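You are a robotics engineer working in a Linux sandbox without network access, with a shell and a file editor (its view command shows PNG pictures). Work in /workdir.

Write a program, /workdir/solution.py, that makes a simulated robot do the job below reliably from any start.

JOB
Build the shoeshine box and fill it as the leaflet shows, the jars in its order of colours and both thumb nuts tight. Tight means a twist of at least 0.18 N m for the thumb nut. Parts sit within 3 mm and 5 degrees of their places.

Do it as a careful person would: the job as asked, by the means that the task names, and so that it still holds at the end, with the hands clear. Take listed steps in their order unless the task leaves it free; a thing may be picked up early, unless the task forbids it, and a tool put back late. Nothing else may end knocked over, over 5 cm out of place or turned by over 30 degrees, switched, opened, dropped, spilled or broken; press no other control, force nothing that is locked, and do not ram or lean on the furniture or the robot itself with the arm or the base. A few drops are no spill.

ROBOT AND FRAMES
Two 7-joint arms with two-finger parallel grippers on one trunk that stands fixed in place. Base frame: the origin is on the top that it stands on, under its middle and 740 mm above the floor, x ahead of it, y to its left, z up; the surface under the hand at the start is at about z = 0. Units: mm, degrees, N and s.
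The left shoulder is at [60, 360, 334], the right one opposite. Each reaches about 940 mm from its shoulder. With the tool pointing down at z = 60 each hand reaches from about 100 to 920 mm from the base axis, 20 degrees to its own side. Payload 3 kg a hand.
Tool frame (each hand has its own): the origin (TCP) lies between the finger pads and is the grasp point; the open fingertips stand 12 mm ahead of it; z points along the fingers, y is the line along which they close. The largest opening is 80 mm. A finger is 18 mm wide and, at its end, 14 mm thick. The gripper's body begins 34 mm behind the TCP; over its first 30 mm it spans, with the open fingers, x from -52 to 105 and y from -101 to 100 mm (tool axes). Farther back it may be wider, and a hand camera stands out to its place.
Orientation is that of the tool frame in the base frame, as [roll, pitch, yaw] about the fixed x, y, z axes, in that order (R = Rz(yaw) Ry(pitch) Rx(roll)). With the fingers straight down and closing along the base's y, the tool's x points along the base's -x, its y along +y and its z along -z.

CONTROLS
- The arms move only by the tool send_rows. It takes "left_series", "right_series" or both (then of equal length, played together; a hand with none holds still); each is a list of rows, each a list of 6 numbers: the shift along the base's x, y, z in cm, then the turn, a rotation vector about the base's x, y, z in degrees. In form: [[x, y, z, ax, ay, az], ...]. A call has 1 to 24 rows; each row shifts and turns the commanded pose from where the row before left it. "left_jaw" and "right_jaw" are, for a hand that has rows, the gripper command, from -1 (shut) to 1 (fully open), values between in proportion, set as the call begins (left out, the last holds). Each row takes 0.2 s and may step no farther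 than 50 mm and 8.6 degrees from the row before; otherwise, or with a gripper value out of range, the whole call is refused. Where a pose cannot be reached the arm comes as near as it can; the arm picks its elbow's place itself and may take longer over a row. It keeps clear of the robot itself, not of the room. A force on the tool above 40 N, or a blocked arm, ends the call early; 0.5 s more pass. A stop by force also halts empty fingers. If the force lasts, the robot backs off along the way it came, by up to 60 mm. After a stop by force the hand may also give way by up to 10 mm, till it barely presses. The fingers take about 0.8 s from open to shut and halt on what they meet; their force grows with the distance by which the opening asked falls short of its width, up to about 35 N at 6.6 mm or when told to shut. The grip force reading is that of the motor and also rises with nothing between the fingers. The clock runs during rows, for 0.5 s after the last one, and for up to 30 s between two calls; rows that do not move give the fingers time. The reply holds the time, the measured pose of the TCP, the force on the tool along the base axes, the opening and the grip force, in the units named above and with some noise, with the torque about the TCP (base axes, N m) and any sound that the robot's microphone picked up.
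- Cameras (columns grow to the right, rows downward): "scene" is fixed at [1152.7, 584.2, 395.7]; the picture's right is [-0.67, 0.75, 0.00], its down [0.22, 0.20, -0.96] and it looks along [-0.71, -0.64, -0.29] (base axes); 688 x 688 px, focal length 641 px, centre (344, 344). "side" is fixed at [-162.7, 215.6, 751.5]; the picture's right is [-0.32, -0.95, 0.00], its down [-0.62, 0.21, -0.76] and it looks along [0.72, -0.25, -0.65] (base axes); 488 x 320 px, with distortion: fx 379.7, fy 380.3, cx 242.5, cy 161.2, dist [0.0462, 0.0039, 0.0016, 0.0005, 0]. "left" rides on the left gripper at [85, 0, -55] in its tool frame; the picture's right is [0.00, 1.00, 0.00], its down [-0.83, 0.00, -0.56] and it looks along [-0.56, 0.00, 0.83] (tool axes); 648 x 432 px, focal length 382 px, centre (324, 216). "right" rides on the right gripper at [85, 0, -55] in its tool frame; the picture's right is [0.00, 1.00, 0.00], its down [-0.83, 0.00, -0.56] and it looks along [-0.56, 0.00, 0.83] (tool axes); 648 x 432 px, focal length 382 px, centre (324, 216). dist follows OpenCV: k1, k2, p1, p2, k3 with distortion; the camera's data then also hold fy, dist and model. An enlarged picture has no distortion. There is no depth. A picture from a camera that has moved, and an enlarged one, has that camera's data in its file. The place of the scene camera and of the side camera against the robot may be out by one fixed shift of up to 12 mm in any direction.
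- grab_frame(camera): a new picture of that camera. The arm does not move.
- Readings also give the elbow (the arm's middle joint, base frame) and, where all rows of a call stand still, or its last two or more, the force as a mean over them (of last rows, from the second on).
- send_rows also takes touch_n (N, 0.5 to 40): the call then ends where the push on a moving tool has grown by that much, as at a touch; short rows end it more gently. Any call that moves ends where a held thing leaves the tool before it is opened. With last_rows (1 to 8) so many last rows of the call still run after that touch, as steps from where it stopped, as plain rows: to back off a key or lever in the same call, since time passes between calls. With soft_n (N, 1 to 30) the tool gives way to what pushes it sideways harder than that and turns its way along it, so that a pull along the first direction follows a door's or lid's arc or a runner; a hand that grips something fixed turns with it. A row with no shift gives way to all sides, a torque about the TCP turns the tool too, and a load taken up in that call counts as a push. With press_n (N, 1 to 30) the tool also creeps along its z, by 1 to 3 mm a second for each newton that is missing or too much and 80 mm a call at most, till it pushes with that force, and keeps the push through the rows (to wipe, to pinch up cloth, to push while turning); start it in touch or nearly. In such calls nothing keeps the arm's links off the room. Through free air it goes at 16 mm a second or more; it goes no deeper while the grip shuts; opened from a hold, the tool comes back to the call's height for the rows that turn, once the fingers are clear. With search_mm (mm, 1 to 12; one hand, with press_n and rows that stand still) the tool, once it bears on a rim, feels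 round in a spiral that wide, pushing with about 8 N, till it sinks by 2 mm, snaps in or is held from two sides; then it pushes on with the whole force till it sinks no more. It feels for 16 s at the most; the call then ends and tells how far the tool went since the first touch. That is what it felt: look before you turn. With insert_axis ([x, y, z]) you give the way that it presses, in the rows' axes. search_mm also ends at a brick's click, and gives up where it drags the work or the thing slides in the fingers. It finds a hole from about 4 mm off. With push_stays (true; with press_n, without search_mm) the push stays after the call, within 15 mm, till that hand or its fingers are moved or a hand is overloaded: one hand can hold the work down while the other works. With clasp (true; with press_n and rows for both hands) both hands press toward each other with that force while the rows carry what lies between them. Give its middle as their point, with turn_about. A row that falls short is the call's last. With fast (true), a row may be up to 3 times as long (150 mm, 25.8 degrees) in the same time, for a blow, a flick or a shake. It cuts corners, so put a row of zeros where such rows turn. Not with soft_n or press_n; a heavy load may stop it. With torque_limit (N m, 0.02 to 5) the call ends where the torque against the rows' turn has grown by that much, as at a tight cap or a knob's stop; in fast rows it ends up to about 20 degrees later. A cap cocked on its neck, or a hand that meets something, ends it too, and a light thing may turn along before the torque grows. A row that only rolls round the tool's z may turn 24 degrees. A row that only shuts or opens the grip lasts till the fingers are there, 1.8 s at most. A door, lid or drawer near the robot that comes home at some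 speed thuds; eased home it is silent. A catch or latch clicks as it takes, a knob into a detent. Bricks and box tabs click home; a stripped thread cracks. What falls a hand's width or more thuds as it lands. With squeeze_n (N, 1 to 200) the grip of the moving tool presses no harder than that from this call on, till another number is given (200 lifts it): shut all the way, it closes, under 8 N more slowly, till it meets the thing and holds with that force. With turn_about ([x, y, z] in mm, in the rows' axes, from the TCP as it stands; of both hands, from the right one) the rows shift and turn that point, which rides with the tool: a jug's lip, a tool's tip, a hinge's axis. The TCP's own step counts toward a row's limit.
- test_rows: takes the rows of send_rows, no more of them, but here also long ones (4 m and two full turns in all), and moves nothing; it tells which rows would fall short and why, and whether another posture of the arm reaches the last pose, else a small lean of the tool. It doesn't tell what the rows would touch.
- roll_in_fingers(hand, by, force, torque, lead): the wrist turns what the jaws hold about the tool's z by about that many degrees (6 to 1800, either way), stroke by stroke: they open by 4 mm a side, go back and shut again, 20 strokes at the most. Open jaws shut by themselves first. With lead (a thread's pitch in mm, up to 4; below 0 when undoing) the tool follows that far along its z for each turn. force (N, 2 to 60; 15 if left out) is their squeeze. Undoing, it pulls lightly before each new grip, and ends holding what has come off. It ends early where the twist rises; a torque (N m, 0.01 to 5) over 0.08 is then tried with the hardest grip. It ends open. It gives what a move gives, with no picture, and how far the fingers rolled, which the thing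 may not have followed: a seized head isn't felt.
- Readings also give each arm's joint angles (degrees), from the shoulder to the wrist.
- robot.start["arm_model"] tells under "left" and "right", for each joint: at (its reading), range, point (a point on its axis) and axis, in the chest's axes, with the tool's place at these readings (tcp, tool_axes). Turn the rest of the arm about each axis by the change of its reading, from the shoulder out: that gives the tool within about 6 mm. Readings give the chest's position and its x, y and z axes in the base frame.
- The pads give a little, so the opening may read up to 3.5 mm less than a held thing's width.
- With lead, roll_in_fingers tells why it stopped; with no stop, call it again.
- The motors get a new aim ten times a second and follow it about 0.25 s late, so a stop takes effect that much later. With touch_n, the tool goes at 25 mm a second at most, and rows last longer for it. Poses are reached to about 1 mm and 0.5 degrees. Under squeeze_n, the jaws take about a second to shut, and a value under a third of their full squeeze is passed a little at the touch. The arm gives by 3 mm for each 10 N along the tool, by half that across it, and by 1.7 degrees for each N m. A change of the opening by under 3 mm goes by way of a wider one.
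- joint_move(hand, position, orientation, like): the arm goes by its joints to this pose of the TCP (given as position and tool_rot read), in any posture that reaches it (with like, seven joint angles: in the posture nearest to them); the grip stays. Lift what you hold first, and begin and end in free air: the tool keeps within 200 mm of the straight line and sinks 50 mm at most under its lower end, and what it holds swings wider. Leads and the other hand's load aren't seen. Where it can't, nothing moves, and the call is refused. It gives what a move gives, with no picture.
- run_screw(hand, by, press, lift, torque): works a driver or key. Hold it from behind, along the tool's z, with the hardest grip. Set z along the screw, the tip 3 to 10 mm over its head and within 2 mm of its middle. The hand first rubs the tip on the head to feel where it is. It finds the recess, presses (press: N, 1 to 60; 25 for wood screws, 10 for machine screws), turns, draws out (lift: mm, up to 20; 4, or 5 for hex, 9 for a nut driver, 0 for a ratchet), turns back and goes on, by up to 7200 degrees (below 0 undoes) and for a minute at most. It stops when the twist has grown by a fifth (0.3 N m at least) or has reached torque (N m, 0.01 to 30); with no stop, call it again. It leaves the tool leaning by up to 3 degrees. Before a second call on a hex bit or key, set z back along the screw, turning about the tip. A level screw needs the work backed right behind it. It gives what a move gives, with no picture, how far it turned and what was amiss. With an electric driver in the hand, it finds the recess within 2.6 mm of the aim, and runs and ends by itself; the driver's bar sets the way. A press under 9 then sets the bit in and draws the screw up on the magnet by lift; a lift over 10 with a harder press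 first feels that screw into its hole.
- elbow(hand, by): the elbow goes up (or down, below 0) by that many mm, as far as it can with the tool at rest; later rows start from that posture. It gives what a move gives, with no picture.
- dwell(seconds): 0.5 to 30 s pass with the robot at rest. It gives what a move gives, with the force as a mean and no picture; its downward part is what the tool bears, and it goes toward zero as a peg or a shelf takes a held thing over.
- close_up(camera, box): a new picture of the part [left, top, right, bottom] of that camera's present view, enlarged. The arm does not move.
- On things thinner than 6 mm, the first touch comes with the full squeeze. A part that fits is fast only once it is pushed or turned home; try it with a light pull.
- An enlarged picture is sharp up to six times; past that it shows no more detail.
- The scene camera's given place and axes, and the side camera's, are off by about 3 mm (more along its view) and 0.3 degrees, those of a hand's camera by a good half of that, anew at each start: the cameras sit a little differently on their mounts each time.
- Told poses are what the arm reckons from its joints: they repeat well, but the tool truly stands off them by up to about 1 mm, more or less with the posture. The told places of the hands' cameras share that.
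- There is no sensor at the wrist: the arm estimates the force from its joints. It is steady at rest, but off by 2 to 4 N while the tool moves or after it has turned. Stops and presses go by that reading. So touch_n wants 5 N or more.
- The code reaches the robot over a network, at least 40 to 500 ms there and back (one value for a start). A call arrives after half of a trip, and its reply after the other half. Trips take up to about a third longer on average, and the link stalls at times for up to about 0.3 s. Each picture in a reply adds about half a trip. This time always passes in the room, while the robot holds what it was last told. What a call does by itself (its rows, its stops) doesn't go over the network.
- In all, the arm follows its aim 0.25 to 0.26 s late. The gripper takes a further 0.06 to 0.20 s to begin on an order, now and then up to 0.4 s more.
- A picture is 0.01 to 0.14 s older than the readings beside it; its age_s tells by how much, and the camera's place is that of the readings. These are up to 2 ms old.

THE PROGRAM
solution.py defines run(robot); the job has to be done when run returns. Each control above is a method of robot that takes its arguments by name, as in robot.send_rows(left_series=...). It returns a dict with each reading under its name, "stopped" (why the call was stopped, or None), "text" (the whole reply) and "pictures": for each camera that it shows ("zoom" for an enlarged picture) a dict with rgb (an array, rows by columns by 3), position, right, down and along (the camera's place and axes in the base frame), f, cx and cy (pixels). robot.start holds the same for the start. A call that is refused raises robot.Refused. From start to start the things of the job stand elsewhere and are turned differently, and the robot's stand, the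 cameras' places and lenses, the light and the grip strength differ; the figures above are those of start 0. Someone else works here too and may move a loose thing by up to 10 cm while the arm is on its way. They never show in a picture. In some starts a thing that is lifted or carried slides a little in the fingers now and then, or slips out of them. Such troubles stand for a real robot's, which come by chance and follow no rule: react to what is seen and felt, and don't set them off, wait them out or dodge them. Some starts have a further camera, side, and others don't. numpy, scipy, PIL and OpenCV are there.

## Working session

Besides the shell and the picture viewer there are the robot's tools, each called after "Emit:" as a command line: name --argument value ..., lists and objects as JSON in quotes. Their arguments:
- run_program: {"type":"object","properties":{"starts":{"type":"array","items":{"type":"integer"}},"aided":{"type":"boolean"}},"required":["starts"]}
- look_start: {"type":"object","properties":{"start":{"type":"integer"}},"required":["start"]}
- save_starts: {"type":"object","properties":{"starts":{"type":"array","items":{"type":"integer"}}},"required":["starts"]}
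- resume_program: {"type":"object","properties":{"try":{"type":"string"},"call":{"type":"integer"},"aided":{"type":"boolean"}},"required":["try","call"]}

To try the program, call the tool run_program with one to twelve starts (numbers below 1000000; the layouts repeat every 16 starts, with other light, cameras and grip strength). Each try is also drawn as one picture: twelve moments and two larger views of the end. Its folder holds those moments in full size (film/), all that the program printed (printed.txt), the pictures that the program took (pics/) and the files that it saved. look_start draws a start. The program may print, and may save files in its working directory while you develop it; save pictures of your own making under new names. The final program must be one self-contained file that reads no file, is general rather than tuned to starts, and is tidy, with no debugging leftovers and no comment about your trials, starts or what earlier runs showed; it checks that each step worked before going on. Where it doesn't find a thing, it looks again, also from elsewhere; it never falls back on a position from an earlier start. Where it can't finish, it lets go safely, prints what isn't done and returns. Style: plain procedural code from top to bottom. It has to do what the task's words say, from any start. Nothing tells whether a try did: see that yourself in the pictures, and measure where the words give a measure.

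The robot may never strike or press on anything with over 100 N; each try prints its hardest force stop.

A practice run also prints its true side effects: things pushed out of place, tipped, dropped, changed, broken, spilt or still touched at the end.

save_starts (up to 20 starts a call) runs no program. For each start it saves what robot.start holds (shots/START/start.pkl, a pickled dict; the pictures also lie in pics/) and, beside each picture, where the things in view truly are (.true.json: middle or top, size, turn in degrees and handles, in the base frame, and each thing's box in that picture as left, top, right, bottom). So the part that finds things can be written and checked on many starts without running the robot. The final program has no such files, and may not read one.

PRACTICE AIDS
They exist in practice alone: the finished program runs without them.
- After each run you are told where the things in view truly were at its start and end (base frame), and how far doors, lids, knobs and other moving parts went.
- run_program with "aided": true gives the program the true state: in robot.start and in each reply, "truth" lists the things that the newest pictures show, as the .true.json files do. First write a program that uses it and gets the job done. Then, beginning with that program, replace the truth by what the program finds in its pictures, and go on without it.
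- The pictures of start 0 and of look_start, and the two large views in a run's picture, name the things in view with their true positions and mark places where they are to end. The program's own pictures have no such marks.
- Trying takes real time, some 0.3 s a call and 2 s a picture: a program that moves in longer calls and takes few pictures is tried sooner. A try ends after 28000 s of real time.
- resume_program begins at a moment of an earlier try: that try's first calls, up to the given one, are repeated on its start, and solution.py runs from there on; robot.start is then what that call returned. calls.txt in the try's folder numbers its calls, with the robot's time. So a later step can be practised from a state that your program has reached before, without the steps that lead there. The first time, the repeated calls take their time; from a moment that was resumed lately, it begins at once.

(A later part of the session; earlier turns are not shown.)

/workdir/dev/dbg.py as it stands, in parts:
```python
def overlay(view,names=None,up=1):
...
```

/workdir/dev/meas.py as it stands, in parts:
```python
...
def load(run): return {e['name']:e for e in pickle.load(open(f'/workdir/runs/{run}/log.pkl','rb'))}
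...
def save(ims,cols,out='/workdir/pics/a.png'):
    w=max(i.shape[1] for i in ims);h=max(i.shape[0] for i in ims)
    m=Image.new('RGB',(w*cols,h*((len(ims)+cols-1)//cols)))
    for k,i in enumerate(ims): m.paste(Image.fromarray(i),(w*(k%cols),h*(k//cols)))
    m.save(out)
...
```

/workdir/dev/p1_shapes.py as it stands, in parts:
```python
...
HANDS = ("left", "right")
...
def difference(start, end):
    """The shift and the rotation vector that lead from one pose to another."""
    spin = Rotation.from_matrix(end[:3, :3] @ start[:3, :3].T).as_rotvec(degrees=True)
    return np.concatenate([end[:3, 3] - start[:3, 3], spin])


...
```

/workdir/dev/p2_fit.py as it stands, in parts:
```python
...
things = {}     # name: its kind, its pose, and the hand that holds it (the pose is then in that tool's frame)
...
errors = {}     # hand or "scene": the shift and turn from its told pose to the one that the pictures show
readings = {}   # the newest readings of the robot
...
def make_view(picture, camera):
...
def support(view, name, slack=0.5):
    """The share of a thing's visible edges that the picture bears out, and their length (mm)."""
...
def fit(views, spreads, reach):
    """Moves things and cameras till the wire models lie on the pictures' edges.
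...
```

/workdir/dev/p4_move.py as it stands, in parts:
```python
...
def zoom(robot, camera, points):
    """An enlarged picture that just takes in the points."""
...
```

```bash
cd /workdir; cat dev/p2_fit.py dev/p4_move.py dev/e5.py dev/dbg.py dev/meas.py mont.py
```

```text
# ---------------------------------------------------------------- what is known

things = {}     # name: its kind, its pose, and the hand that holds it (the pose is then in that tool's frame)
mounts = {}     # hand: how its camera truly sits, against its told place
errors = {}     # hand or "scene": the shift and turn from its told pose to the one that the pictures show
readings = {}   # the newest readings of the robot


def told_pose(hand):
    pose = shift(*readings[hand + "_position"])
    pose[:3, :3] = Rotation.from_euler("xyz", readings[hand + "_tool_rot"], degrees=True).as_matrix()
    return pose


def tool_pose(hand):
    pose = told_pose(hand)
    return nudged(pose, errors[hand], pose[:3, 3])


def opening(hand):
    return readings[hand + "_gripper_width"]


def pose_in(view, name):
    thing = things[name]
    return view["tools"][thing["hand"]] @ thing["pose"] if thing["hand"] else thing["pose"]


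def model_in(view, name):
    thing = things[name]
    return view["hands"][thing["hand"]] if thing["kind"] == "hand" else MODELS[thing["kind"]]


# ---------------------------------------------------------------- pictures

def correct(view):
    """Sets the view's camera and tool poses from the told ones and their known errors."""
    camera, told = view["camera"], view["told"]
    view["tools"] = {hand: nudged(told[hand], errors[hand], told[hand][:3, 3]) for hand in HANDS}
    view["eye"] = nudged(told["eye"] @ mounts.get(camera, np.eye(4)), errors[camera],
                         told.get(camera, told["eye"])[:3, 3])
    return view


def make_view(picture, camera):
    eye = shift(*picture["position"])
    eye[:3, :3] = Rotation.from_matrix(np.column_stack([picture[k] for k in ("right", "down", "along")])).as_matrix()
    return correct({"camera": camera, "image": cv2.GaussianBlur(np.asarray(picture["rgb"], np.float32), (0, 0), 0.7),
                    "f": picture["f"], "centre": np.array([picture["cx"], picture["cy"]]) - 0.5,
                    "told": {"eye": eye, **{hand: told_pose(hand) for hand in HANDS}},
                    "hands": {hand: hand_model(opening(hand)) for hand in HANDS}})


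def project(view, points):
    """Pixels and depths of points."""
    local = carry(inverse(view["eye"]), points)
    depth = np.maximum(local[..., 2], 1e-3)
    return view["centre"] + view["f"] * local[..., :2] / depth[..., None], depth


def in_picture(view, pixels, margin=3):
    size = np.array(view["image"].shape[1::-1])
    return np.all((pixels >= margin) & (pixels < size - 1 - margin), axis=-1)


def colours_at(view, pixels):
    pixels = pixels.astype(np.float32)
    return cv2.remap(view["image"], pixels[..., 0], pixels[..., 1], cv2.INTER_LINEAR, borderMode=cv2.BORDER_REPLICATE)


def hidden(points, eye, shape, pose, margin):
    """Which points the shape, grown by the margin, hides from the eye."""
    points, eye = carry(inverse(pose), points), carry(inverse(pose), eye)
    result = np.zeros(len(points), bool)
    for planes in shape["solids"]:
        outside = points @ planes[:, :3].T + planes[:, 3] - margin
        slope = (eye - points) @ planes[:, :3].T + 1e-9
        crossing = -outside / slope
        enters = np.where(slope < 0, crossing, 0).max(axis=1).clip(0)
        leaves = np.where(slope > 0, crossing, 1).min(axis=1).clip(None, 1)
        result |= enters < leaves
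    return result


def wire(shape, pose, eye):
    """Points, directions and lengths of a shape's edge samples, with its tubes' outlines as the eye sees them."""
    points, tangents, spans = [shape["points"]], [shape["tangents"]], [shape["spans"]]
    local = carry(inverse(pose), eye)
    for x, y, radius, z0, z1 in shape["tubes"]:
        distance = np.hypot(local[0] - x, local[1] - y)
        if distance > radius:
            heights = np.linspace(z0 + 0.5, z1 - 0.5, int((z1 - z0) / 0.83))
            for side in (-1, 1):
                angle = np.arctan2(local[1] - y, local[0] - x) + side * np.arccos(radius / distance)
                points.append([(x + radius * np.cos(angle), y + radius * np.sin(angle), z) for z in heights])
                tangents.append(np.tile([0, 0, 1], (len(heights), 1)))
                spans.append(np.full(len(heights), 0.83))
    return carry(pose, np.vstack(points)), np.vstack(tangents) @ pose[:3, :3].T, np.concatenate(spans)


def visible_edges(view, name):
    """A thing's edge samples that the view shows, some five pixels apart."""
    eye = view["eye"][:3, 3]
    points, tangents, spans = wire(model_in(view, name), pose_in(view, name), eye)
    pixels, depth = project(view, points)
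    along = project(view, points + 0.1 * tangents)[0] - pixels
    run = length(along) * 10 * spans
    keep = np.diff((np.cumsum(run) // 5), prepend=0) > 0
    index = np.flatnonzero(keep & in_picture(view, pixels) & (depth > 20))
    for other in things:
        shape, pose = model_in(view, other), pose_in(view, other)
        corners, corner_depth = project(view, carry(pose, shape["corners"]))
        near = np.all((pixels[index] > corners.min(0) - 9) & (pixels[index] < corners.max(0) + 9), axis=1)
        near |= corner_depth.min() < 1
        if near.any():
            margin = -0.12 if other == name else 0.6 if things[other]["kind"] == "hand" else -0.3
            near[near] = hidden(points[index[near]], eye, shape, pose, margin)
            index = index[~near]
    along = along[index] / length(along[index])[:, None]
    return {"index": index, "points": points[index], "pixels": pixels[index], "along": along, "across": along[:, ::-1] * [1, -1],
            "scale": view["f"] / depth[index], "run": np.maximum(run[index], 5)}


def edge_candidates(view, edges, reach):
    """Offsets (pixels) and strengths (0 to 1) of the picture's edges across each sample, within reach (mm)."""
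    half = int(min(reach * edges["scale"].max(), 70)) + 4
    steps = np.arange(-half, half + 1)
    lines = edges["pixels"][:, None] + steps[:, None] * edges["across"][:, None]
    profile = np.mean([colours_at(view, lines + side * edges["along"][:, None]) for side in (-3, -1.5, 0, 1.5, 3)], 0)
    slope = length(profile[:, 2:] - profile[:, :-2]) / 2
    before, here, after = slope[:, :-2], slope[:, 1:-1], slope[:, 2:]
    offsets = steps[2:-2] + (0.5 * (after - before) / np.maximum(2 * here - before - after, 1e-6)).clip(-0.5, 0.5)
    contrast = here / (1.0 + 0.022 * profile[:, 2:-2].mean(axis=2))
    rival = cv2.dilate(here, np.ones((1, 9), np.uint8))
    strength = contrast ** 3 / (1 + contrast ** 3) * (here / (rival + 1e-6)) ** 2
    strength *= (here >= before) & (here > after) & in_picture(view, lines[:, 2:-2], 1)
    return offsets, strength


def support(view, name, slack=0.5):
    """The share of a thing's visible edges that the picture bears out, and their length (mm)."""
    edges = visible_edges(view, name)
    if len(edges["points"]) < 4:
        return 0.0, 0.0
    offsets, strength = edge_candidates(view, edges, 2 * slack)
    width = np.hypot(slack * edges["scale"], 0.8)[:, None]
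    found = (strength * np.exp(-0.5 * (offsets / width) ** 2)).max(axis=1)
    weights = edges["run"] / edges["scale"]
    return float(np.average(found, weights=weights)), float(weights.sum())


# ---------------------------------------------------------------- fitting models to pictures

def pivot_of(name, view):
    if name in things:
        return np.zeros(3) if things[name]["hand"] else things[name]["pose"][:3, 3]
    return view["told"].get(name, view["told"]["eye"])[:3, 3]


def edge_equations(view, name, unknowns, reach):
    """How each unknown moves a thing's edge samples across the picture, and what lies there."""
    edges = visible_edges(view, name)
    if len(edges["points"]) < 3:
        return None
    slant = ((edges["pixels"] - view["centre"]) * edges["across"]).sum(axis=1) / view["f"]
    pull = edges["scale"][:, None] * np.column_stack([edges["across"], -slant]) @ view["eye"][:3, :3].T
    hand = things[name]["hand"]
    rows = np.zeros((len(pull), len(unknowns), 6))
    for mover, sign, frame in ((name, 1, view["tools"][hand] if hand else np.eye(4)),
                               (hand, 1, np.eye(4)), (view["camera"], -1, np.eye(4))):
        if mover in unknowns:
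            arm, force = carry(inverse(frame), edges["points"]) - pivot_of(mover, view), pull @ frame[:3, :3]
            rows[:, unknowns.index(mover)] += sign * np.hstack([force, np.radians(np.cross(arm, force))])
    offsets, strength = edge_candidates(view, edges, reach)
    return {"rows": rows.reshape(len(pull), -1), "offsets": offsets, "strength": strength,
            "scale": edges["scale"], "share": edges["run"] / (12 * edges["scale"] + 15), "index": edges["index"], "pull": pull}


def fit(views, spreads, reach):
    """Moves things and cameras till the wire models lie on the pictures' edges.

    spreads tells for each how far it may be off (three shifts, three turns). Returns how sure the result is.
    """
    unknowns = list(spreads)
    stiffness = 1 / np.concatenate([spreads[name] for name in unknowns]) ** 2
    total = np.concatenate([errors[name] if name in HANDS else np.zeros(6) for name in unknowns])
    for view in views:
        correct(view)
    for span in (reach, max(reach / 2.5, 1.0), 0.8):
        blocks = [edge_equations(view, name, unknowns, span)
                  for view in views for name in unknowns if name in things]
        step = np.zeros(len(total))
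        for blur in np.geomspace(span / 2, max(span / 8, 0.15), 10):
            matrix, vector = np.diag(stiffness), -stiffness * total
            for block in filter(None, blocks):
                width = np.hypot(blur * block["scale"], 0.7)[:, None]
                miss = block["offsets"] - (block["rows"] @ step)[:, None]
                votes = block["strength"] * np.exp(-0.5 * (miss / width) ** 2)
                vote = votes.sum(axis=1) + 1e-9
                weight = vote / (vote + 0.25) * block["share"] / ((0.1 * block["scale"]) ** 2 + 0.25 ** 2)
                matrix += block["rows"].T @ (weight[:, None] * block["rows"])
                vector += block["rows"].T @ (weight * (votes * block["offsets"]).sum(axis=1) / vote)
            step = np.linalg.solve(matrix, vector)
        total += step
        for name, move in zip(unknowns, step.reshape(-1, 6)):
            if name in things:
                things[name]["pose"] = nudged(things[name]["pose"], move, pivot_of(name, None))
            else:
                errors[name] = errors[name] + move
        for view in views:
            correct(view)
    return dict(zip(unknowns, np.sqrt(np.diag(np.linalg.inv(matrix))).reshape(-1, 6)))


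# ---------------------------------------------------------------- moving and looking

CAMERA_PLACE = np.array([85.0, 0.0, -55.0])
CAMERA_SLANT = 34.15
WRIST_MIDDLE = {"left": 100.0, "right": 260.0}


def pointing_down(yaw, tilt=0.0):
    """The tool pointing down with its camera toward yaw; tilt swings the camera's view toward straight down."""
    return turn(z=yaw) @ turn(x=180) @ turn(y=tilt)


def note(reply):
    readings.update({key: value for key, value in reply.items() if key != "pictures"})
    return reply


def send(robot, hand, steps, **options):
    """Sends steps (mm and degrees) to one arm and tells why they were stopped, if they were."""
    rows = [[float(value) for value in step * np.array([0.1, 0.1, 0.1, 1, 1, 1])] for step in steps]
    for first in range(0, len(rows), 24):
        stopped = note(robot.send_rows(**{hand + "_series": rows[first:first + 24]}, **options))["stopped"]
        if stopped:
            return stopped
    return None


def between(hand, start, end, shares):
    """Poses on the straight way between two, with the wrist turning through the middle of its range."""
    middle = pointing_down(WRIST_MIDDLE[hand])
    first, last = difference(middle, start), difference(middle, end)
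    return [nudged(middle, first + share * (last - first), np.zeros(3)) for share in shares]


def move(robot, hand, goals, stride=45.0, **options):
    """Takes the tool through the poses, by at most stride mm a row."""
    path = [tool_pose(hand)]
    for goal in goals:
        halfway = difference(path[-1], between(hand, path[-1], goal, [0.5])[0])
        count = int(max(2 * length(halfway[:3]) / stride, 2 * length(halfway[3:]) / 8)) + 1
        sizes = np.array([0.4] + [1] * count + [0.4] if count > 1 else [1])
        path += between(hand, path[-1], goal, np.cumsum(sizes) / sizes.sum())
    return send(robot, hand, [difference(a, b) for a, b in zip(path, path[1:])], **options)


def jaw(hand, width):
    return {hand + "_jaw": float(np.clip(width / 40 - 1, -1, 1))}


def set_jaws(robot, hand, width):
    send(robot, hand, [np.zeros(6)] * 3, **jaw(hand, width))


def snap(robot, camera):
    return make_view(note(robot.grab_frame(camera=camera))["pictures"][camera], camera)


def zoom(robot, camera, points):
    """An enlarged picture that just takes in the points."""
    first = robot.start["pictures"][camera]
    whole = make_view(first, camera)
    if camera in HANDS:
        whole["eye"] = tool_pose(camera) @ shift(*CAMERA_PLACE) @ turn(y=-CAMERA_SLANT) @ turn(z=90)
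    full = np.array(whole["image"].shape[1::-1])
    pixels = project(whole, points)[0].clip(0, full)
    size = full * np.clip(((np.ptp(pixels, axis=0) + 16) / full).max(), 1 / 6, 1)
    corner = ((pixels.min(0) + pixels.max(0) - size) / 2).clip(0, full - size)
    box = [int(round(value)) for value in (*corner, *(corner + size))]
    return make_view(note(robot.close_up(camera=camera, box=box))["pictures"]["zoom"], camera)


def overhead(x, y, z):
    """The tool pose that puts the camera there, looking straight down."""
    return shift(x, y, z) @ pointing_down(180, CAMERA_SLANT) @ shift(*-CAMERA_PLACE)


def calibrate_mount(robot, hand):
    """Finds how the camera sits on the hand from where it shows the fingers."""
    fingers = hand + " hand"
    pads = [[(x, side * y, z) for x in (-9, 9) for y in (37, 62) for z in (-10, 14)] for side in (-1, 1)]
    views = [zoom(robot, hand, carry(tool_pose(hand), pad)) for pad in pads]
    fit(views, {fingers: (3, 3, 3, 0.08, 0.08, 0.08)}, 6)
    worked = min(support(view, fingers, 0.2)[0] for view in views) > 0.5
    if worked:
        seat = inverse(views[0]["tools"][hand]) @ views[0]["eye"]
        mounts[hand] = inverse(seat) @ inverse(things[fingers]["pose"]) @ seat
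    things[fingers]["pose"] = np.eye(4)
    return worked


def begin(robot):
    for store in (things, mounts, errors, readings):
        store.clear()
    note(robot.start)
    errors.update({name: np.zeros(6) for name in (*HANDS, "scene")})
    things.update({hand + " hand": {"kind": "hand", "pose": np.eye(4), "hand": hand} for hand in HANDS})


import pickle
def pack(v):
    v=dict(v); v['image']=v['image'].round().astype(np.uint8); return v
def run(robot):
    begin(robot); out={}
    move(robot,'left',[overhead(510,230,450)])
    move(robot,'right',[overhead(510,-410,450)])
    ok=[calibrate_mount(robot,h) for h in HANDS]
    out['L']=snap(robot,'left');out['R']=snap(robot,'right')
    move(robot,'left',[overhead(400,90,520)])
    out['P']=snap(robot,'left')
    out['Pz']=zoom(robot,'left',[[300,-120,0],[300,260,0],[220,-120,150],[220,260,150]])
    move(robot,'left',[shift(400,500,380)@pointing_down(150)])
    move(robot,'right',[overhead(500,-100,450)])
    out['F']=snap(robot,'right');out['S']=snap(robot,'scene')
    print(ok)
    pickle.dump(dict(views={k:pack(v) for k,v in out.items()},mounts=mounts),open('survey.pkl','wb'))
def overlay(view,names=None,up=1):
    im=(255*(np.clip(view['image']/max(np.percentile(view['image'],99),1),0,1))**0.8).astype(np.uint8)
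    if up!=1: im=cv2.resize(im,None,fx=up,fy=up,interpolation=cv2.INTER_CUBIC)
    im=np.ascontiguousarray(im)
    for n in (names or things):
        e=visible_edges(view,n)
        if len(e['points'])<1: continue
        o,s=edge_candidates(view,e,1.0); w=np.hypot(.3*e['scale'],.8)[:,None]
        ok=(s*np.exp(-.5*(o/w)**2)).max(1)>.3
        for p,k in zip(e['pixels'],ok):
            q=np.round((p+.5)*up-.5).astype(int); im[q[1],q[0]]=(0,255,255) if k else (255,0,255)
    return im
import pickle,numpy as np,cv2
from PIL import Image
def load(run): return {e['name']:e for e in pickle.load(open(f'/workdir/runs/{run}/log.pkl','rb'))}
def proj(c,p):
    d=np.array(p,float)-c['position']; z=d@c['along']
    return np.stack([c['cx']+c['f']*(d@c['right'])/z,c['cy']+c['f']*(d@c['down'])/z],-1)
def ortho(c,o,hu,hv,s,U=(0,1,0),V=(1,0,0),grid=5,gam=0.7,lab=(0,0)):
    u=np.arange(-hu*s,hu*s)/s;v=np.arange(-hv*s,hv*s)/s
    P=np.array(o,float)+u[None,:,None]*np.array(U)+v[:,None,None]*np.array(V)
    q=(proj(c,P)-0.5).astype(np.float32)
    im=cv2.remap(c['rgb'],q[...,0],q[...,1],cv2.INTER_CUBIC)
    im=(255*(im/255.)**gam).astype(np.uint8)
    ov=im.copy()
    for g in range(-400,400,grid):
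        x=int(round((g-lab[0]+hu)*s));y=int(round((g-lab[1]+hv)*s))
        cv2.line(ov,(x,0),(x,9999),(0,255,255),1);cv2.line(ov,(0,y),(9999,y),(0,255,255),1)
    im=cv2.addWeighted(im,.8,ov,.2,0)
    for g in range(-400,400,grid*2):
        x=int(round((g-lab[0]+hu)*s));y=int(round((g-lab[1]+hv)*s))
        cv2.putText(im,str(g),(x+1,10),0,.35,(255,255,0));cv2.putText(im,str(g),(0,y-1),0,.35,(255,255,0))
    return im
def save(ims,cols,out='/workdir/pics/a.png'):
    w=max(i.shape[1] for i in ims);h=max(i.shape[0] for i in ims)
    m=Image.new('RGB',(w*cols,h*((len(ims)+cols-1)//cols)))
    for k,i in enumerate(ims): m.paste(Image.fromarray(i),(w*(k%cols),h*(k//cols)))
    m.save(out)
def gam(im,g=0.7): return (255*(im/255.)**g).astype(np.uint8)
import sys
from PIL import Image
import numpy as np
# usage: mont.py out cols scale gamma files...
out,cols,scale,gam=sys.argv[1],int(sys.argv[2]),float(sys.argv[3]),float(sys.argv[4])
ims=[Image.open(f).convert('RGB') for f in sys.argv[5:]]
ims=[i.resize((int(i.width*scale),int(i.height*scale)),Image.LANCZOS) for i in ims]
w=max(i.width for i in ims);h=max(i.height for i in ims)
m=Image.new('RGB',(w*cols,h*((len(ims)+cols-1)//cols)))
for k,i in enumerate(ims): m.paste(i,(w*(k%cols),h*(k//cols)))
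m=Image.fromarray((255*(np.asarray(m)/255.)**gam).astype(np.uint8))
m.save(out)
```

```bash
cd /workdir; ls runs runs/008_start12 runs/008_start12/pics; python3 -c "
import json
for t in json.load(open('shots/0/pics/000_scene.true.json')): print(t)
"; ls shots/0/pics
```

```text
runs:
002_start0
003_start9
004_start5
005_start5
006_start0
006_start10
006_start4
006_start5
007_start5
008_start0
008_start1
008_start10
008_start12
008_start13
008_start2
008_start3
008_start4
008_start6
008_start8

runs/008_start12:
calls.txt
film
film.png
pics
printed.txt
solution.py
survey.pkl

runs/008_start12/pics:
000_left.json
000_left.png
000_right.json
000_right.png
000_scene.json
000_scene.png
000_side.json
000_side.png
003_zoom.json
003_zoom.png
004_zoom.json
004_zoom.png
005_zoom.json
005_zoom.png
007_zoom.json
007_zoom.png
008_left.json
008_left.png
009_right.json
009_right.png
011_left.json
011_left.png
012_zoom.json
012_zoom.png
016_right.json
016_right.png
017_scene.json
017_scene.png
time_s
things
000_left.json
000_left.png
000_left.true.json
000_right.json
000_right.png
000_right.true.json
000_scene.json
000_scene.png
000_scene.true.json
000_side.json
000_side.png
000_side.true.json
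```

View /workdir/start0/pics/000_scene.png

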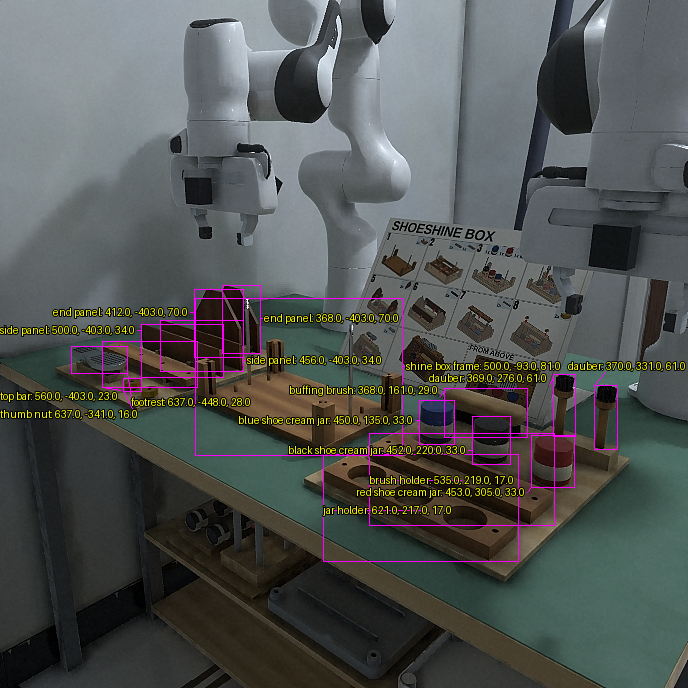

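```bash
cd /workdir; python3 -c "
import json
for t in json.load(open('shots/0/pics/000_scene.true.json'))['things']: print(t)
"; P=runs/008_start12/pics; python3 mont.py pics/a.png 2 1 0.8 $P/008_left.png $P/009_right.png $P/011_left.png $P/012_zoom.png $P/016_right.png $P/003_zoom.png $P/004_zoom.png $P/005_zoom.png
```

```text
{'name': 'shine box frame', 'centre': [500.0, -93.0, 81.0], 'size': [280.0, 172.0, 162.0], 'yaw': 90.0, 'tilt': 0, 'foot_top_z': [0.0, 162.0], 'box': [195, 298, 402, 455]}
{'name': 'side panel', 'centre': [500.0, -403.0, 34.0], 'size': [248.0, 6.0, 50.0], 'yaw': 90.0, 'tilt': 0, 'foot_top_z': [9.0, 59.0], 'box': [141, 324, 223, 377]}
{'name': 'end panel', 'centre': [412.0, -403.0, 70.0], 'size': [141.0, 6.0, 122.0], 'yaw': 90.0, 'tilt': 0, 'foot_top_z': [9.0, 131.0], 'box': [194, 289, 243, 357]}
{'name': 'dauber', 'centre': [369.0, 276.0, 61.0], 'size': [25.0, 25.0, 103.0], 'yaw': -91.0, 'tilt': 0, 'foot_top_z': [9.0, 112.0], 'box': [553, 374, 575, 436]}
{'name': 'side panel', 'centre': [456.0, -403.0, 34.0], 'size': [248.0, 6.0, 50.0], 'yaw': 90.0, 'tilt': 0, 'foot_top_z': [9.0, 59.0], 'box': [160, 320, 243, 371]}
{'name': 'end panel', 'centre': [368.0, -403.0, 70.0], 'size': [141.0, 6.0, 122.0], 'yaw': 90.0, 'tilt': 0, 'foot_top_z': [9.0, 131.0], 'box': [222, 285, 260, 353]}
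{'name': 'dauber', 'centre': [370.0, 331.0, 61.0], 'size': [25.0, 25.0, 103.0], 'yaw': -91.0, 'tilt': 0, 'foot_top_z': [9.0, 112.0], 'box': [594, 385, 617, 449]}
{'name': 'jar holder', 'centre': [621.0, 217.0, 17.0], 'size': [228.0, 56.0, 16.0], 'yaw': 89.0, 'tilt': 0, 'foot_top_z': [9.0, 25.0], 'box': [323, 454, 518, 561]}
{'name': 'brush holder', 'centre': [535.0, 219.0, 17.0], 'size': [228.0, 56.0, 16.0], 'yaw': 89.0, 'tilt': 0, 'foot_top_z': [9.0, 25.0], 'box': [369, 433, 554, 525]}
{'name': 'black shoe cream jar', 'centre': [452.0, 220.0, 33.0], 'size': [46.0, 46.0, 48.0], 'yaw': -91.0, 'tilt': 0, 'foot_top_z': [9.0, 57.0], 'box': [472, 416, 510, 464]}
{'name': 'red shoe cream jar', 'centre': [453.0, 305.0, 33.0], 'size': [46.0, 46.0, 48.0], 'yaw': -91.0, 'tilt': 0, 'foot_top_z': [9.0, 57.0], 'box': [531, 435, 574, 487]}
{'name': 'blue shoe cream jar', 'centre': [450.0, 135.0, 33.0], 'size': [46.0, 46.0, 48.0], 'yaw': -91.0, 'tilt': 0, 'foot_top_z': [9.0, 57.0], 'box': [419, 400, 454, 444]}
{'name': 'buffing brush', 'centre': [368.0, 161.0, 29.0], 'size': [125.0, 40.0, 39.0], 'yaw': 89.0, 'tilt': 0, 'foot_top_z': [9.0, 48.0], 'box': [444, 388, 527, 437]}
{'name': 'top bar', 'centre': [560.0, -403.0, 23.0], 'size': [272.0, 44.0, 12.0], 'yaw': 90.0, 'tilt': 0, 'foot_top_z': [17.0, 29.0], 'box': [102, 341, 197, 387]}
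{'name': 'footrest', 'centre': [637.0, -448.0, 28.0], 'size': [144.0, 56.0, 32.0], 'yaw': 90.0, 'tilt': 0, 'foot_top_z': [12.0, 44.0], 'box': [71, 346, 127, 373]}
{'name': 'thumb nut', 'centre': [637.0, -341.0, 16.0], 'size': [27.0, 27.0, 14.0], 'yaw': -90.0, 'tilt': 0, 'foot_top_z': [9.0, 23.0], 'box': [123, 378, 141, 391]}
```

View /workdir/pics/a.png

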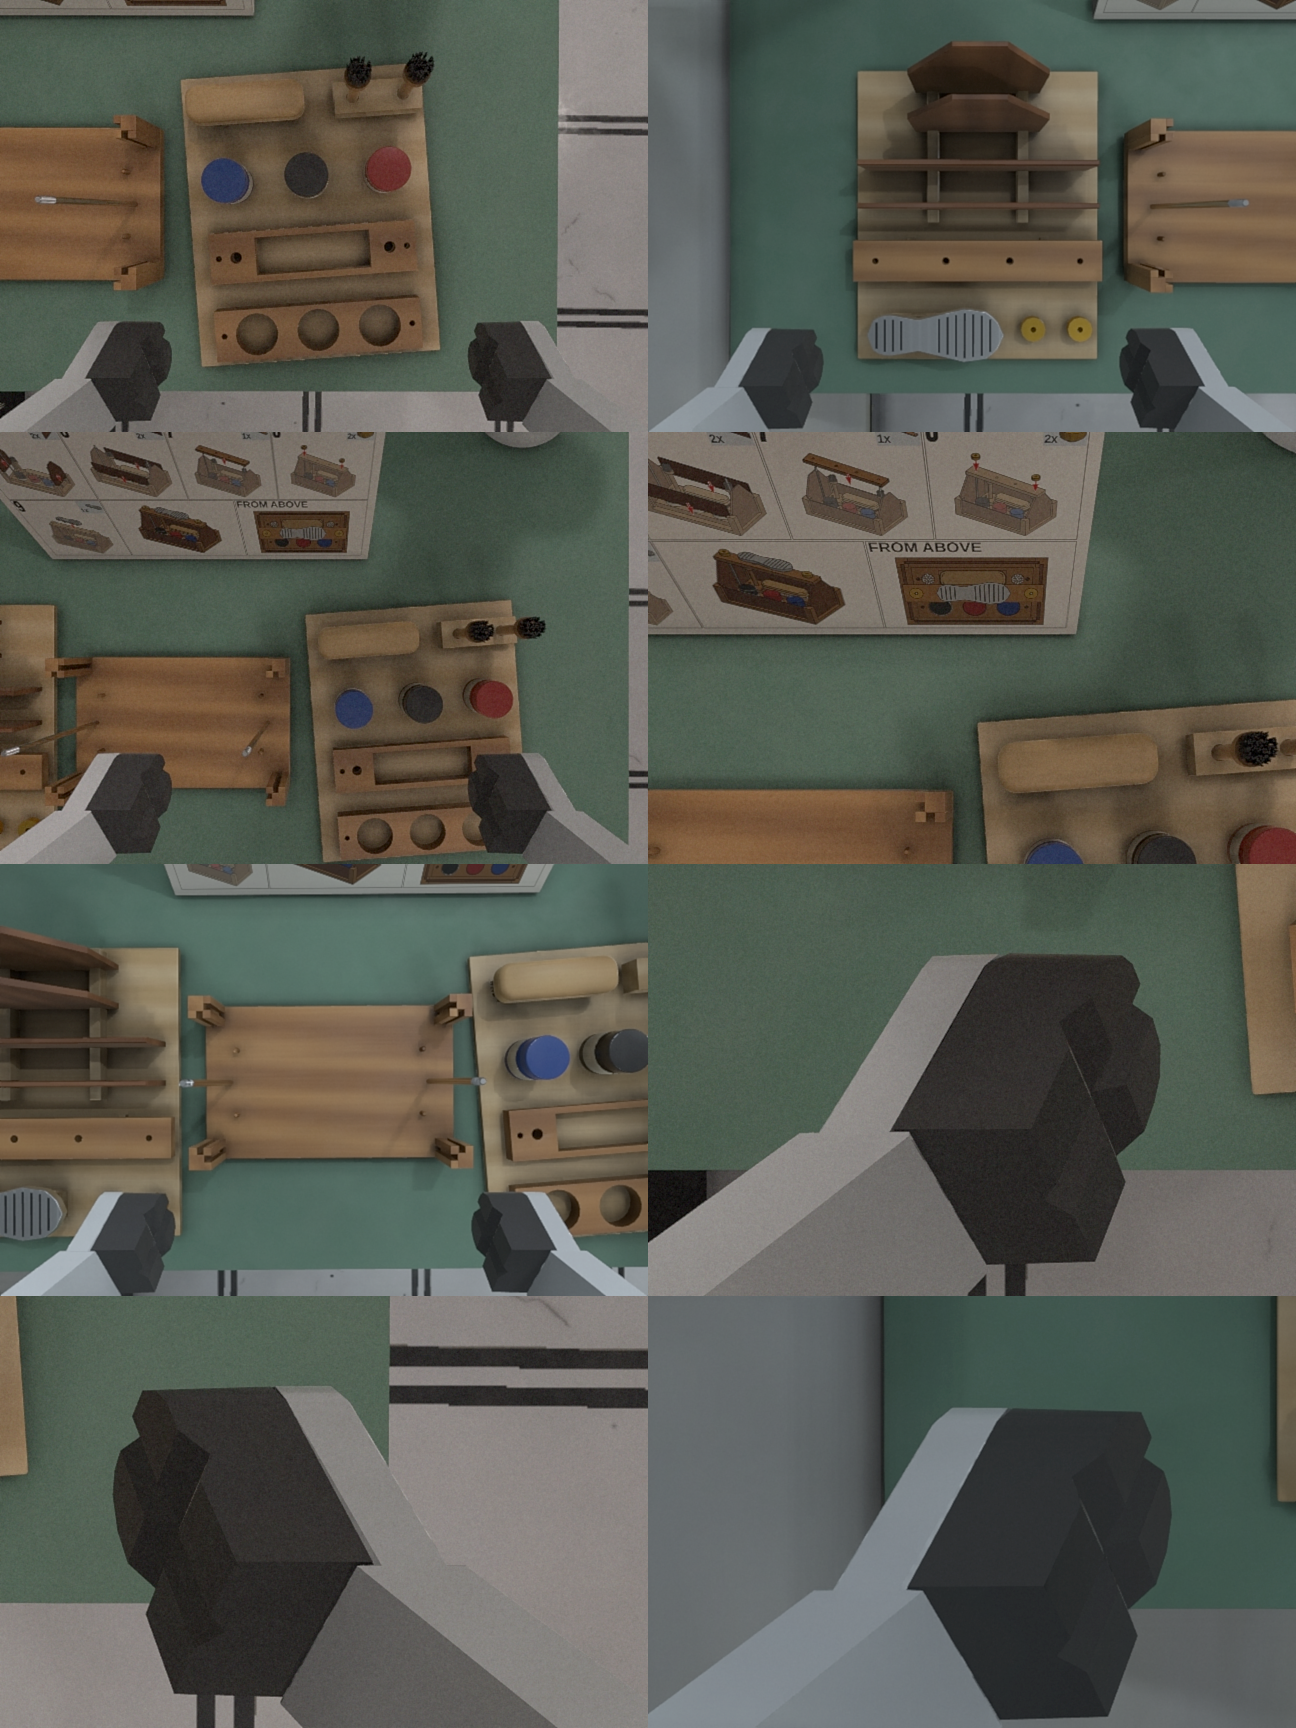

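```bash
cd /workdir/dev; export OMP_NUM_THREADS=1 OPENBLAS_NUM_THREADS=1; cat ../runs/008_start12/pics/003_zoom.json; cat ../runs/008_start12/calls.txt | cut -c1-200 | head -20
cat > t_mount.py <<'E'
import json,pickle,sys
from PIL import Image
exec(''.join(open(f).read() for f in ['p1_shapes.py','p1b_param.py','p2_fit.py','p4_move.py','dbg.py']))
from meas import save
def pic(p):
    d=json.load(open(p+'.json')); d['rgb']=np.asarray(Image.open(p+'.png').convert('RGB')); return d
ims=[]
for s in [0,1,2,3,4,6,8,10,12,13]:
  R=f'../runs/008_start{s}/'
  S=pickle.load(open(R+'survey.pkl','rb'))
  import glob
  zs=sorted(glob.glob(R+'pics/*zoom.png'))
  for hand,fs in (('left',zs[:2]),('right',zs[2:4])):
    for st in (things,mounts,errors,readings): st.clear()
    errors.update({name: np.zeros(6) for name in (*HANDS, "scene")})
    things.update({h + " hand": {"kind": "hand", "pose": np.eye(4), "hand": h} for h in HANDS})
    for h in HANDS:
        T=S['views']['L']['told'][h]; readings[h+'_position']=T[:3,3]; readings[h+'_tool_rot']=Rotation.from_matrix(T[:3,:3]).as_euler('xyz',degrees=True); readings[h+'_gripper_width']=80.
    views=[make_view(pic(f[:-4]),hand) for f in fs]
    fingers=hand+' hand'
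    sg=fit(views,{fingers:(3,3,3,.08,.08,.08)},6)
    print(s,hand,difference(np.eye(4),things[fingers]['pose']).round(2),[np.round(support(v,fingers,.2),2) for v in views],sg[fingers].round(2))
    if s==12 and hand=='left': ims+=[overlay(v) for v in views]
save(ims,2)
E
python3 t_mount.py
```

```text
{"position": [508.4, 230.5, 449.8], "right": [0.0002, 1.0, 0.002], "down": [1.0, -0.0002, 0.0043], "along": [0.0043, 0.002, -1.0], "f": 1180.1, "cx": 981.3, "cy": -234.5, "age_s": 0.131}1 2.2 s send_rows
2 4.4 s send_rows
3 4.6 s close_up
4 4.8 s close_up
5 5.1 s close_up
6 5.3 s close_up
7 5.6 s grab_frame
8 5.8 s grab_frame
9 7.9 s send_rows
10 8.1 s grab_frame
11 8.3 s close_up
12 11.6 s send_rows
13 14.1 s send_rows
14 14.2 s grab_frame
15 14.5 s grab_frame
0 left [-0.4  -1.15 -1.26  0.02  0.01 -0.02] [array([ 0.92, 70.35]), array([ 0.86, 72.01])] [0.07 0.06 0.08 0.06 0.08 0.07]
0 right [-0.29 -0.67  0.94 -0.    0.02  0.01] [array([ 0.9 , 72.11]), array([ 0.9 , 70.92])] [0.07 0.06 0.08 0.06 0.08 0.07]
1 left [ 1.87 -1.13 -0.63  0.02  0.02 -0.02] [array([ 0.89, 70.19]), array([ 0.89, 70.1 ])] [0.07 0.06 0.08 0.06 0.08 0.07]
1 right [-1.01  1.51  0.42  0.05  0.02 -0.03] [array([ 0.89, 72.36]), array([ 0.82, 70.42])] [0.07 0.06 0.08 0.06 0.08 0.07]
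2 left [-2.45  0.13  1.29 -0.07  0.02  0.04] [array([ 0.91, 73.8 ]), array([ 0.87, 72.85])] [0.07 0.06 0.08 0.06 0.08 0.07]
2 right [ 2.06 -0.06 -1.13 -0.01  0.02  0.01] [array([ 0.89, 70.06]), array([ 0.85, 68.3 ])] [0.07 0.06 0.08 0.06 0.08 0.07]
3 left [ 3.6  -0.58 -1.43  0.02  0.02 -0.02] [array([ 0.9 , 68.36]), array([ 0.77, 69.09])] [0.07 0.06 0.08 0.06 0.08 0.07]
3 right [ 1.22  1.15  0.4   0.08  0.01 -0.06] [array([ 0.88, 70.15]), array([ 0.89, 69.2 ])] [0.07 0.06 0.08 0.06 0.08 0.07]
4 left [-2.01  0.81  1.25  0.07  0.01 -0.06] [array([ 0.89, 73.85]), array([ 0.86, 72.83])] [0.07 0.06 0.08 0.06 0.08 0.07]
4 right [ 0.26 -0.72 -1.98  0.09  0.01 -0.06] [array([ 0.88, 69.44]), array([ 0.88, 69.48])] [0.07 0.06 0.08 0.06 0.08 0.07]
6 left [ 2.03 -0.14  2.08 -0.07  0.01  0.04] [array([ 0.89, 71.51]), array([ 0.88, 71.66])] [0.07 0.06 0.08 0.06 0.08 0.07]
6 right [ 2.07  1.8  -1.24  0.06  0.01 -0.04] [array([ 0.9 , 69.19]), array([ 0.9 , 68.38])] [0.07 0.06 0.08 0.06 0.08 0.07]
8 left [-0.57  1.8   0.37 -0.02  0.02  0.01] [array([ 0.91, 72.89]), array([ 0.78, 70.45])] [0.07 0.06 0.08 0.06 0.08 0.07]
8 right [ 0.97  1.4  -0.91  0.    0.02 -0.  ] [array([ 0.91, 70.41]), array([ 0.87, 69.16])] [0.07 0.06 0.08 0.06 0.08 0.07]
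10 left [-1.1  -2.35 -2.39  0.03  0.01 -0.03] [array([ 0.89, 68.08]), array([ 0.83, 69.6 ])] [0.07 0.06 0.08 0.06 0.08 0.07]
10 right [-0.29 -1.13  0.26  0.06  0.02 -0.04] [array([ 0.88, 70.16]), array([ 0.89, 71.93])] [0.07 0.06 0.08 0.06 0.08 0.07]
12 left [-0.64 -2.77  0.99  0.    0.01  0.01] [array([ 0.71, 69.57]), array([ 0.39, 73.25])] [0.08 0.07 0.1  0.07 0.08 0.07]
12 right [-0.04  0.85 -1.97  0.04  0.02 -0.03] [array([ 0.89, 69.75]), array([ 0.86, 69.64])] [0.07 0.06 0.07 0.06 0.08 0.07]
13 left [-1.33  0.78  2.34  0.04  0.03 -0.04] [array([ 0.87, 73.89]), array([ 0.88, 72.92])] [0.07 0.06 0.08 0.06 0.08 0.07]
13 right [-0.68  0.38  1.39  0.06  0.02 -0.04] [array([ 0.89, 71.07]), array([ 0.86, 72.89])] [0.07 0.06 0.08 0.06 0.08 0.07]
```

View /workdir/pics/a.png

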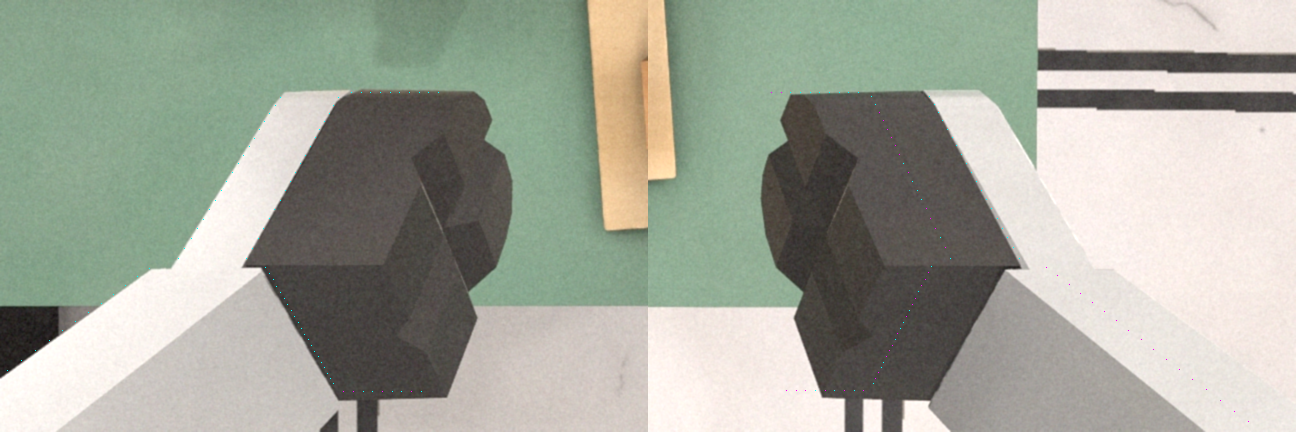

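```bash
cd /workdir; python3 mont.py pics/a.png 2 1 0.8 runs/008_start0/pics/017_scene.png runs/008_start0/pics/011_left.png runs/008_start3/pics/017_scene.png runs/008_start3/pics/011_left.png; ls runs/008_start0/pics runs/008_start3/pics | tr '\n' ' '; cat leaf.py | head -30
```

```text
runs/008_start0/pics: 000_left.json 000_left.png 000_right.json 000_right.png 000_scene.json 000_scene.png 000_side.json 000_side.png 003_zoom.json 003_zoom.png 004_zoom.json 004_zoom.png 005_zoom.json 005_zoom.png 006_zoom.json 006_zoom.png 007_left.json 007_left.png 009_right.json 009_right.png 011_left.json 011_left.png 012_zoom.json 012_zoom.png 016_right.json 016_right.png 017_scene.json 017_scene.png  runs/008_start3/pics: 000_left.json 000_left.png 000_right.json 000_right.png 000_scene.json 000_scene.png 000_side.json 000_side.png 003_zoom.json 003_zoom.png 005_zoom.json 005_zoom.png 006_zoom.json 006_zoom.png 007_zoom.json 007_zoom.png 008_left.json 008_left.png 009_right.json 009_right.png 012_left.json 012_left.png 013_zoom.json 013_zoom.png 017_right.json 017_right.png 018_scene.json 018_scene.png import pickle,numpy as np,cv2
from PIL import Image
def proj(c,p):
    d=np.array(p,float)-c['position']
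    return np.array([c['cx']+c['f']*d@c['right']/(d@c['along']),c['cy']+c['f']*d@c['down']/(d@c['along'])])
im=Image.new('RGB',(1400,1400))
for s in range(16):
    c=pickle.load(open(f'shots/{s}/start.pkl','rb'))['pictures']['scene']
    u=proj(c,[250,100,110]);h=c['f']*200/np.linalg.norm(c['position']-[250,100,110])
    im.paste(Image.fromarray(c['rgb']).crop((u[0]-h,u[1]-h,u[0]+h,u[1]+h)).resize((350,350),Image.LANCZOS),(350*(s%4),350*(s//4)))
im.save('pics/leaf.png')Traceback (most recent call last):
  File "/workdir/mont.py", line 6, in <module>
    ims=[Image.open(f).convert('RGB') for f in sys.argv[5:]]
         ~~~~~~~~~~^^^
    fp = builtins.open(filename, "rb")
FileNotFoundError: [Errno 2] No such file or directory: 'runs/008_start3/pics/017_scene.png'
```

View /workdir/pics/a.png

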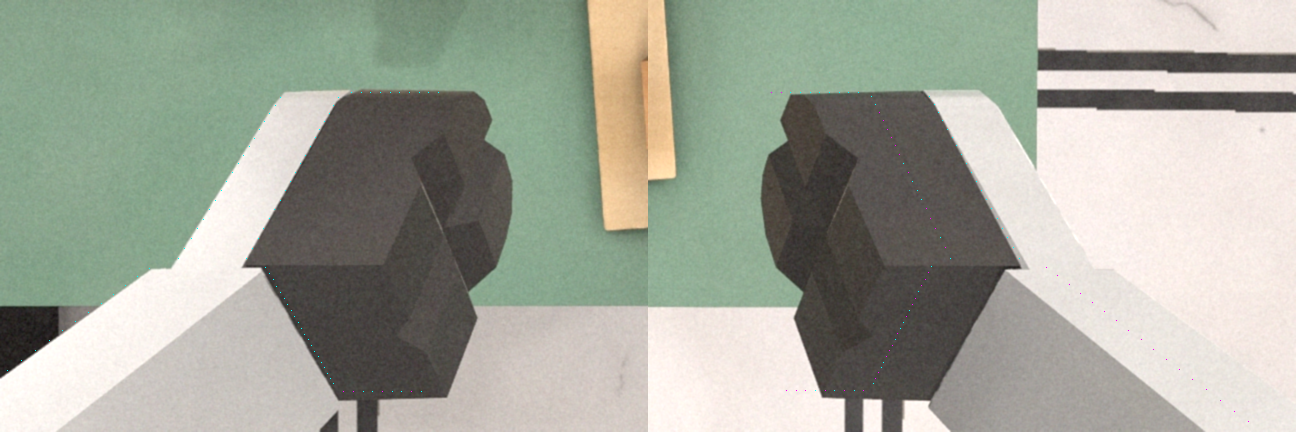

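```bash
cd /workdir; python3 mont.py pics/a.png 2 1 0.8 runs/008_start0/pics/017_scene.png runs/008_start0/pics/011_left.png runs/008_start3/pics/018_scene.png runs/008_start3/pics/012_left.png
```

```text
(no output)
```

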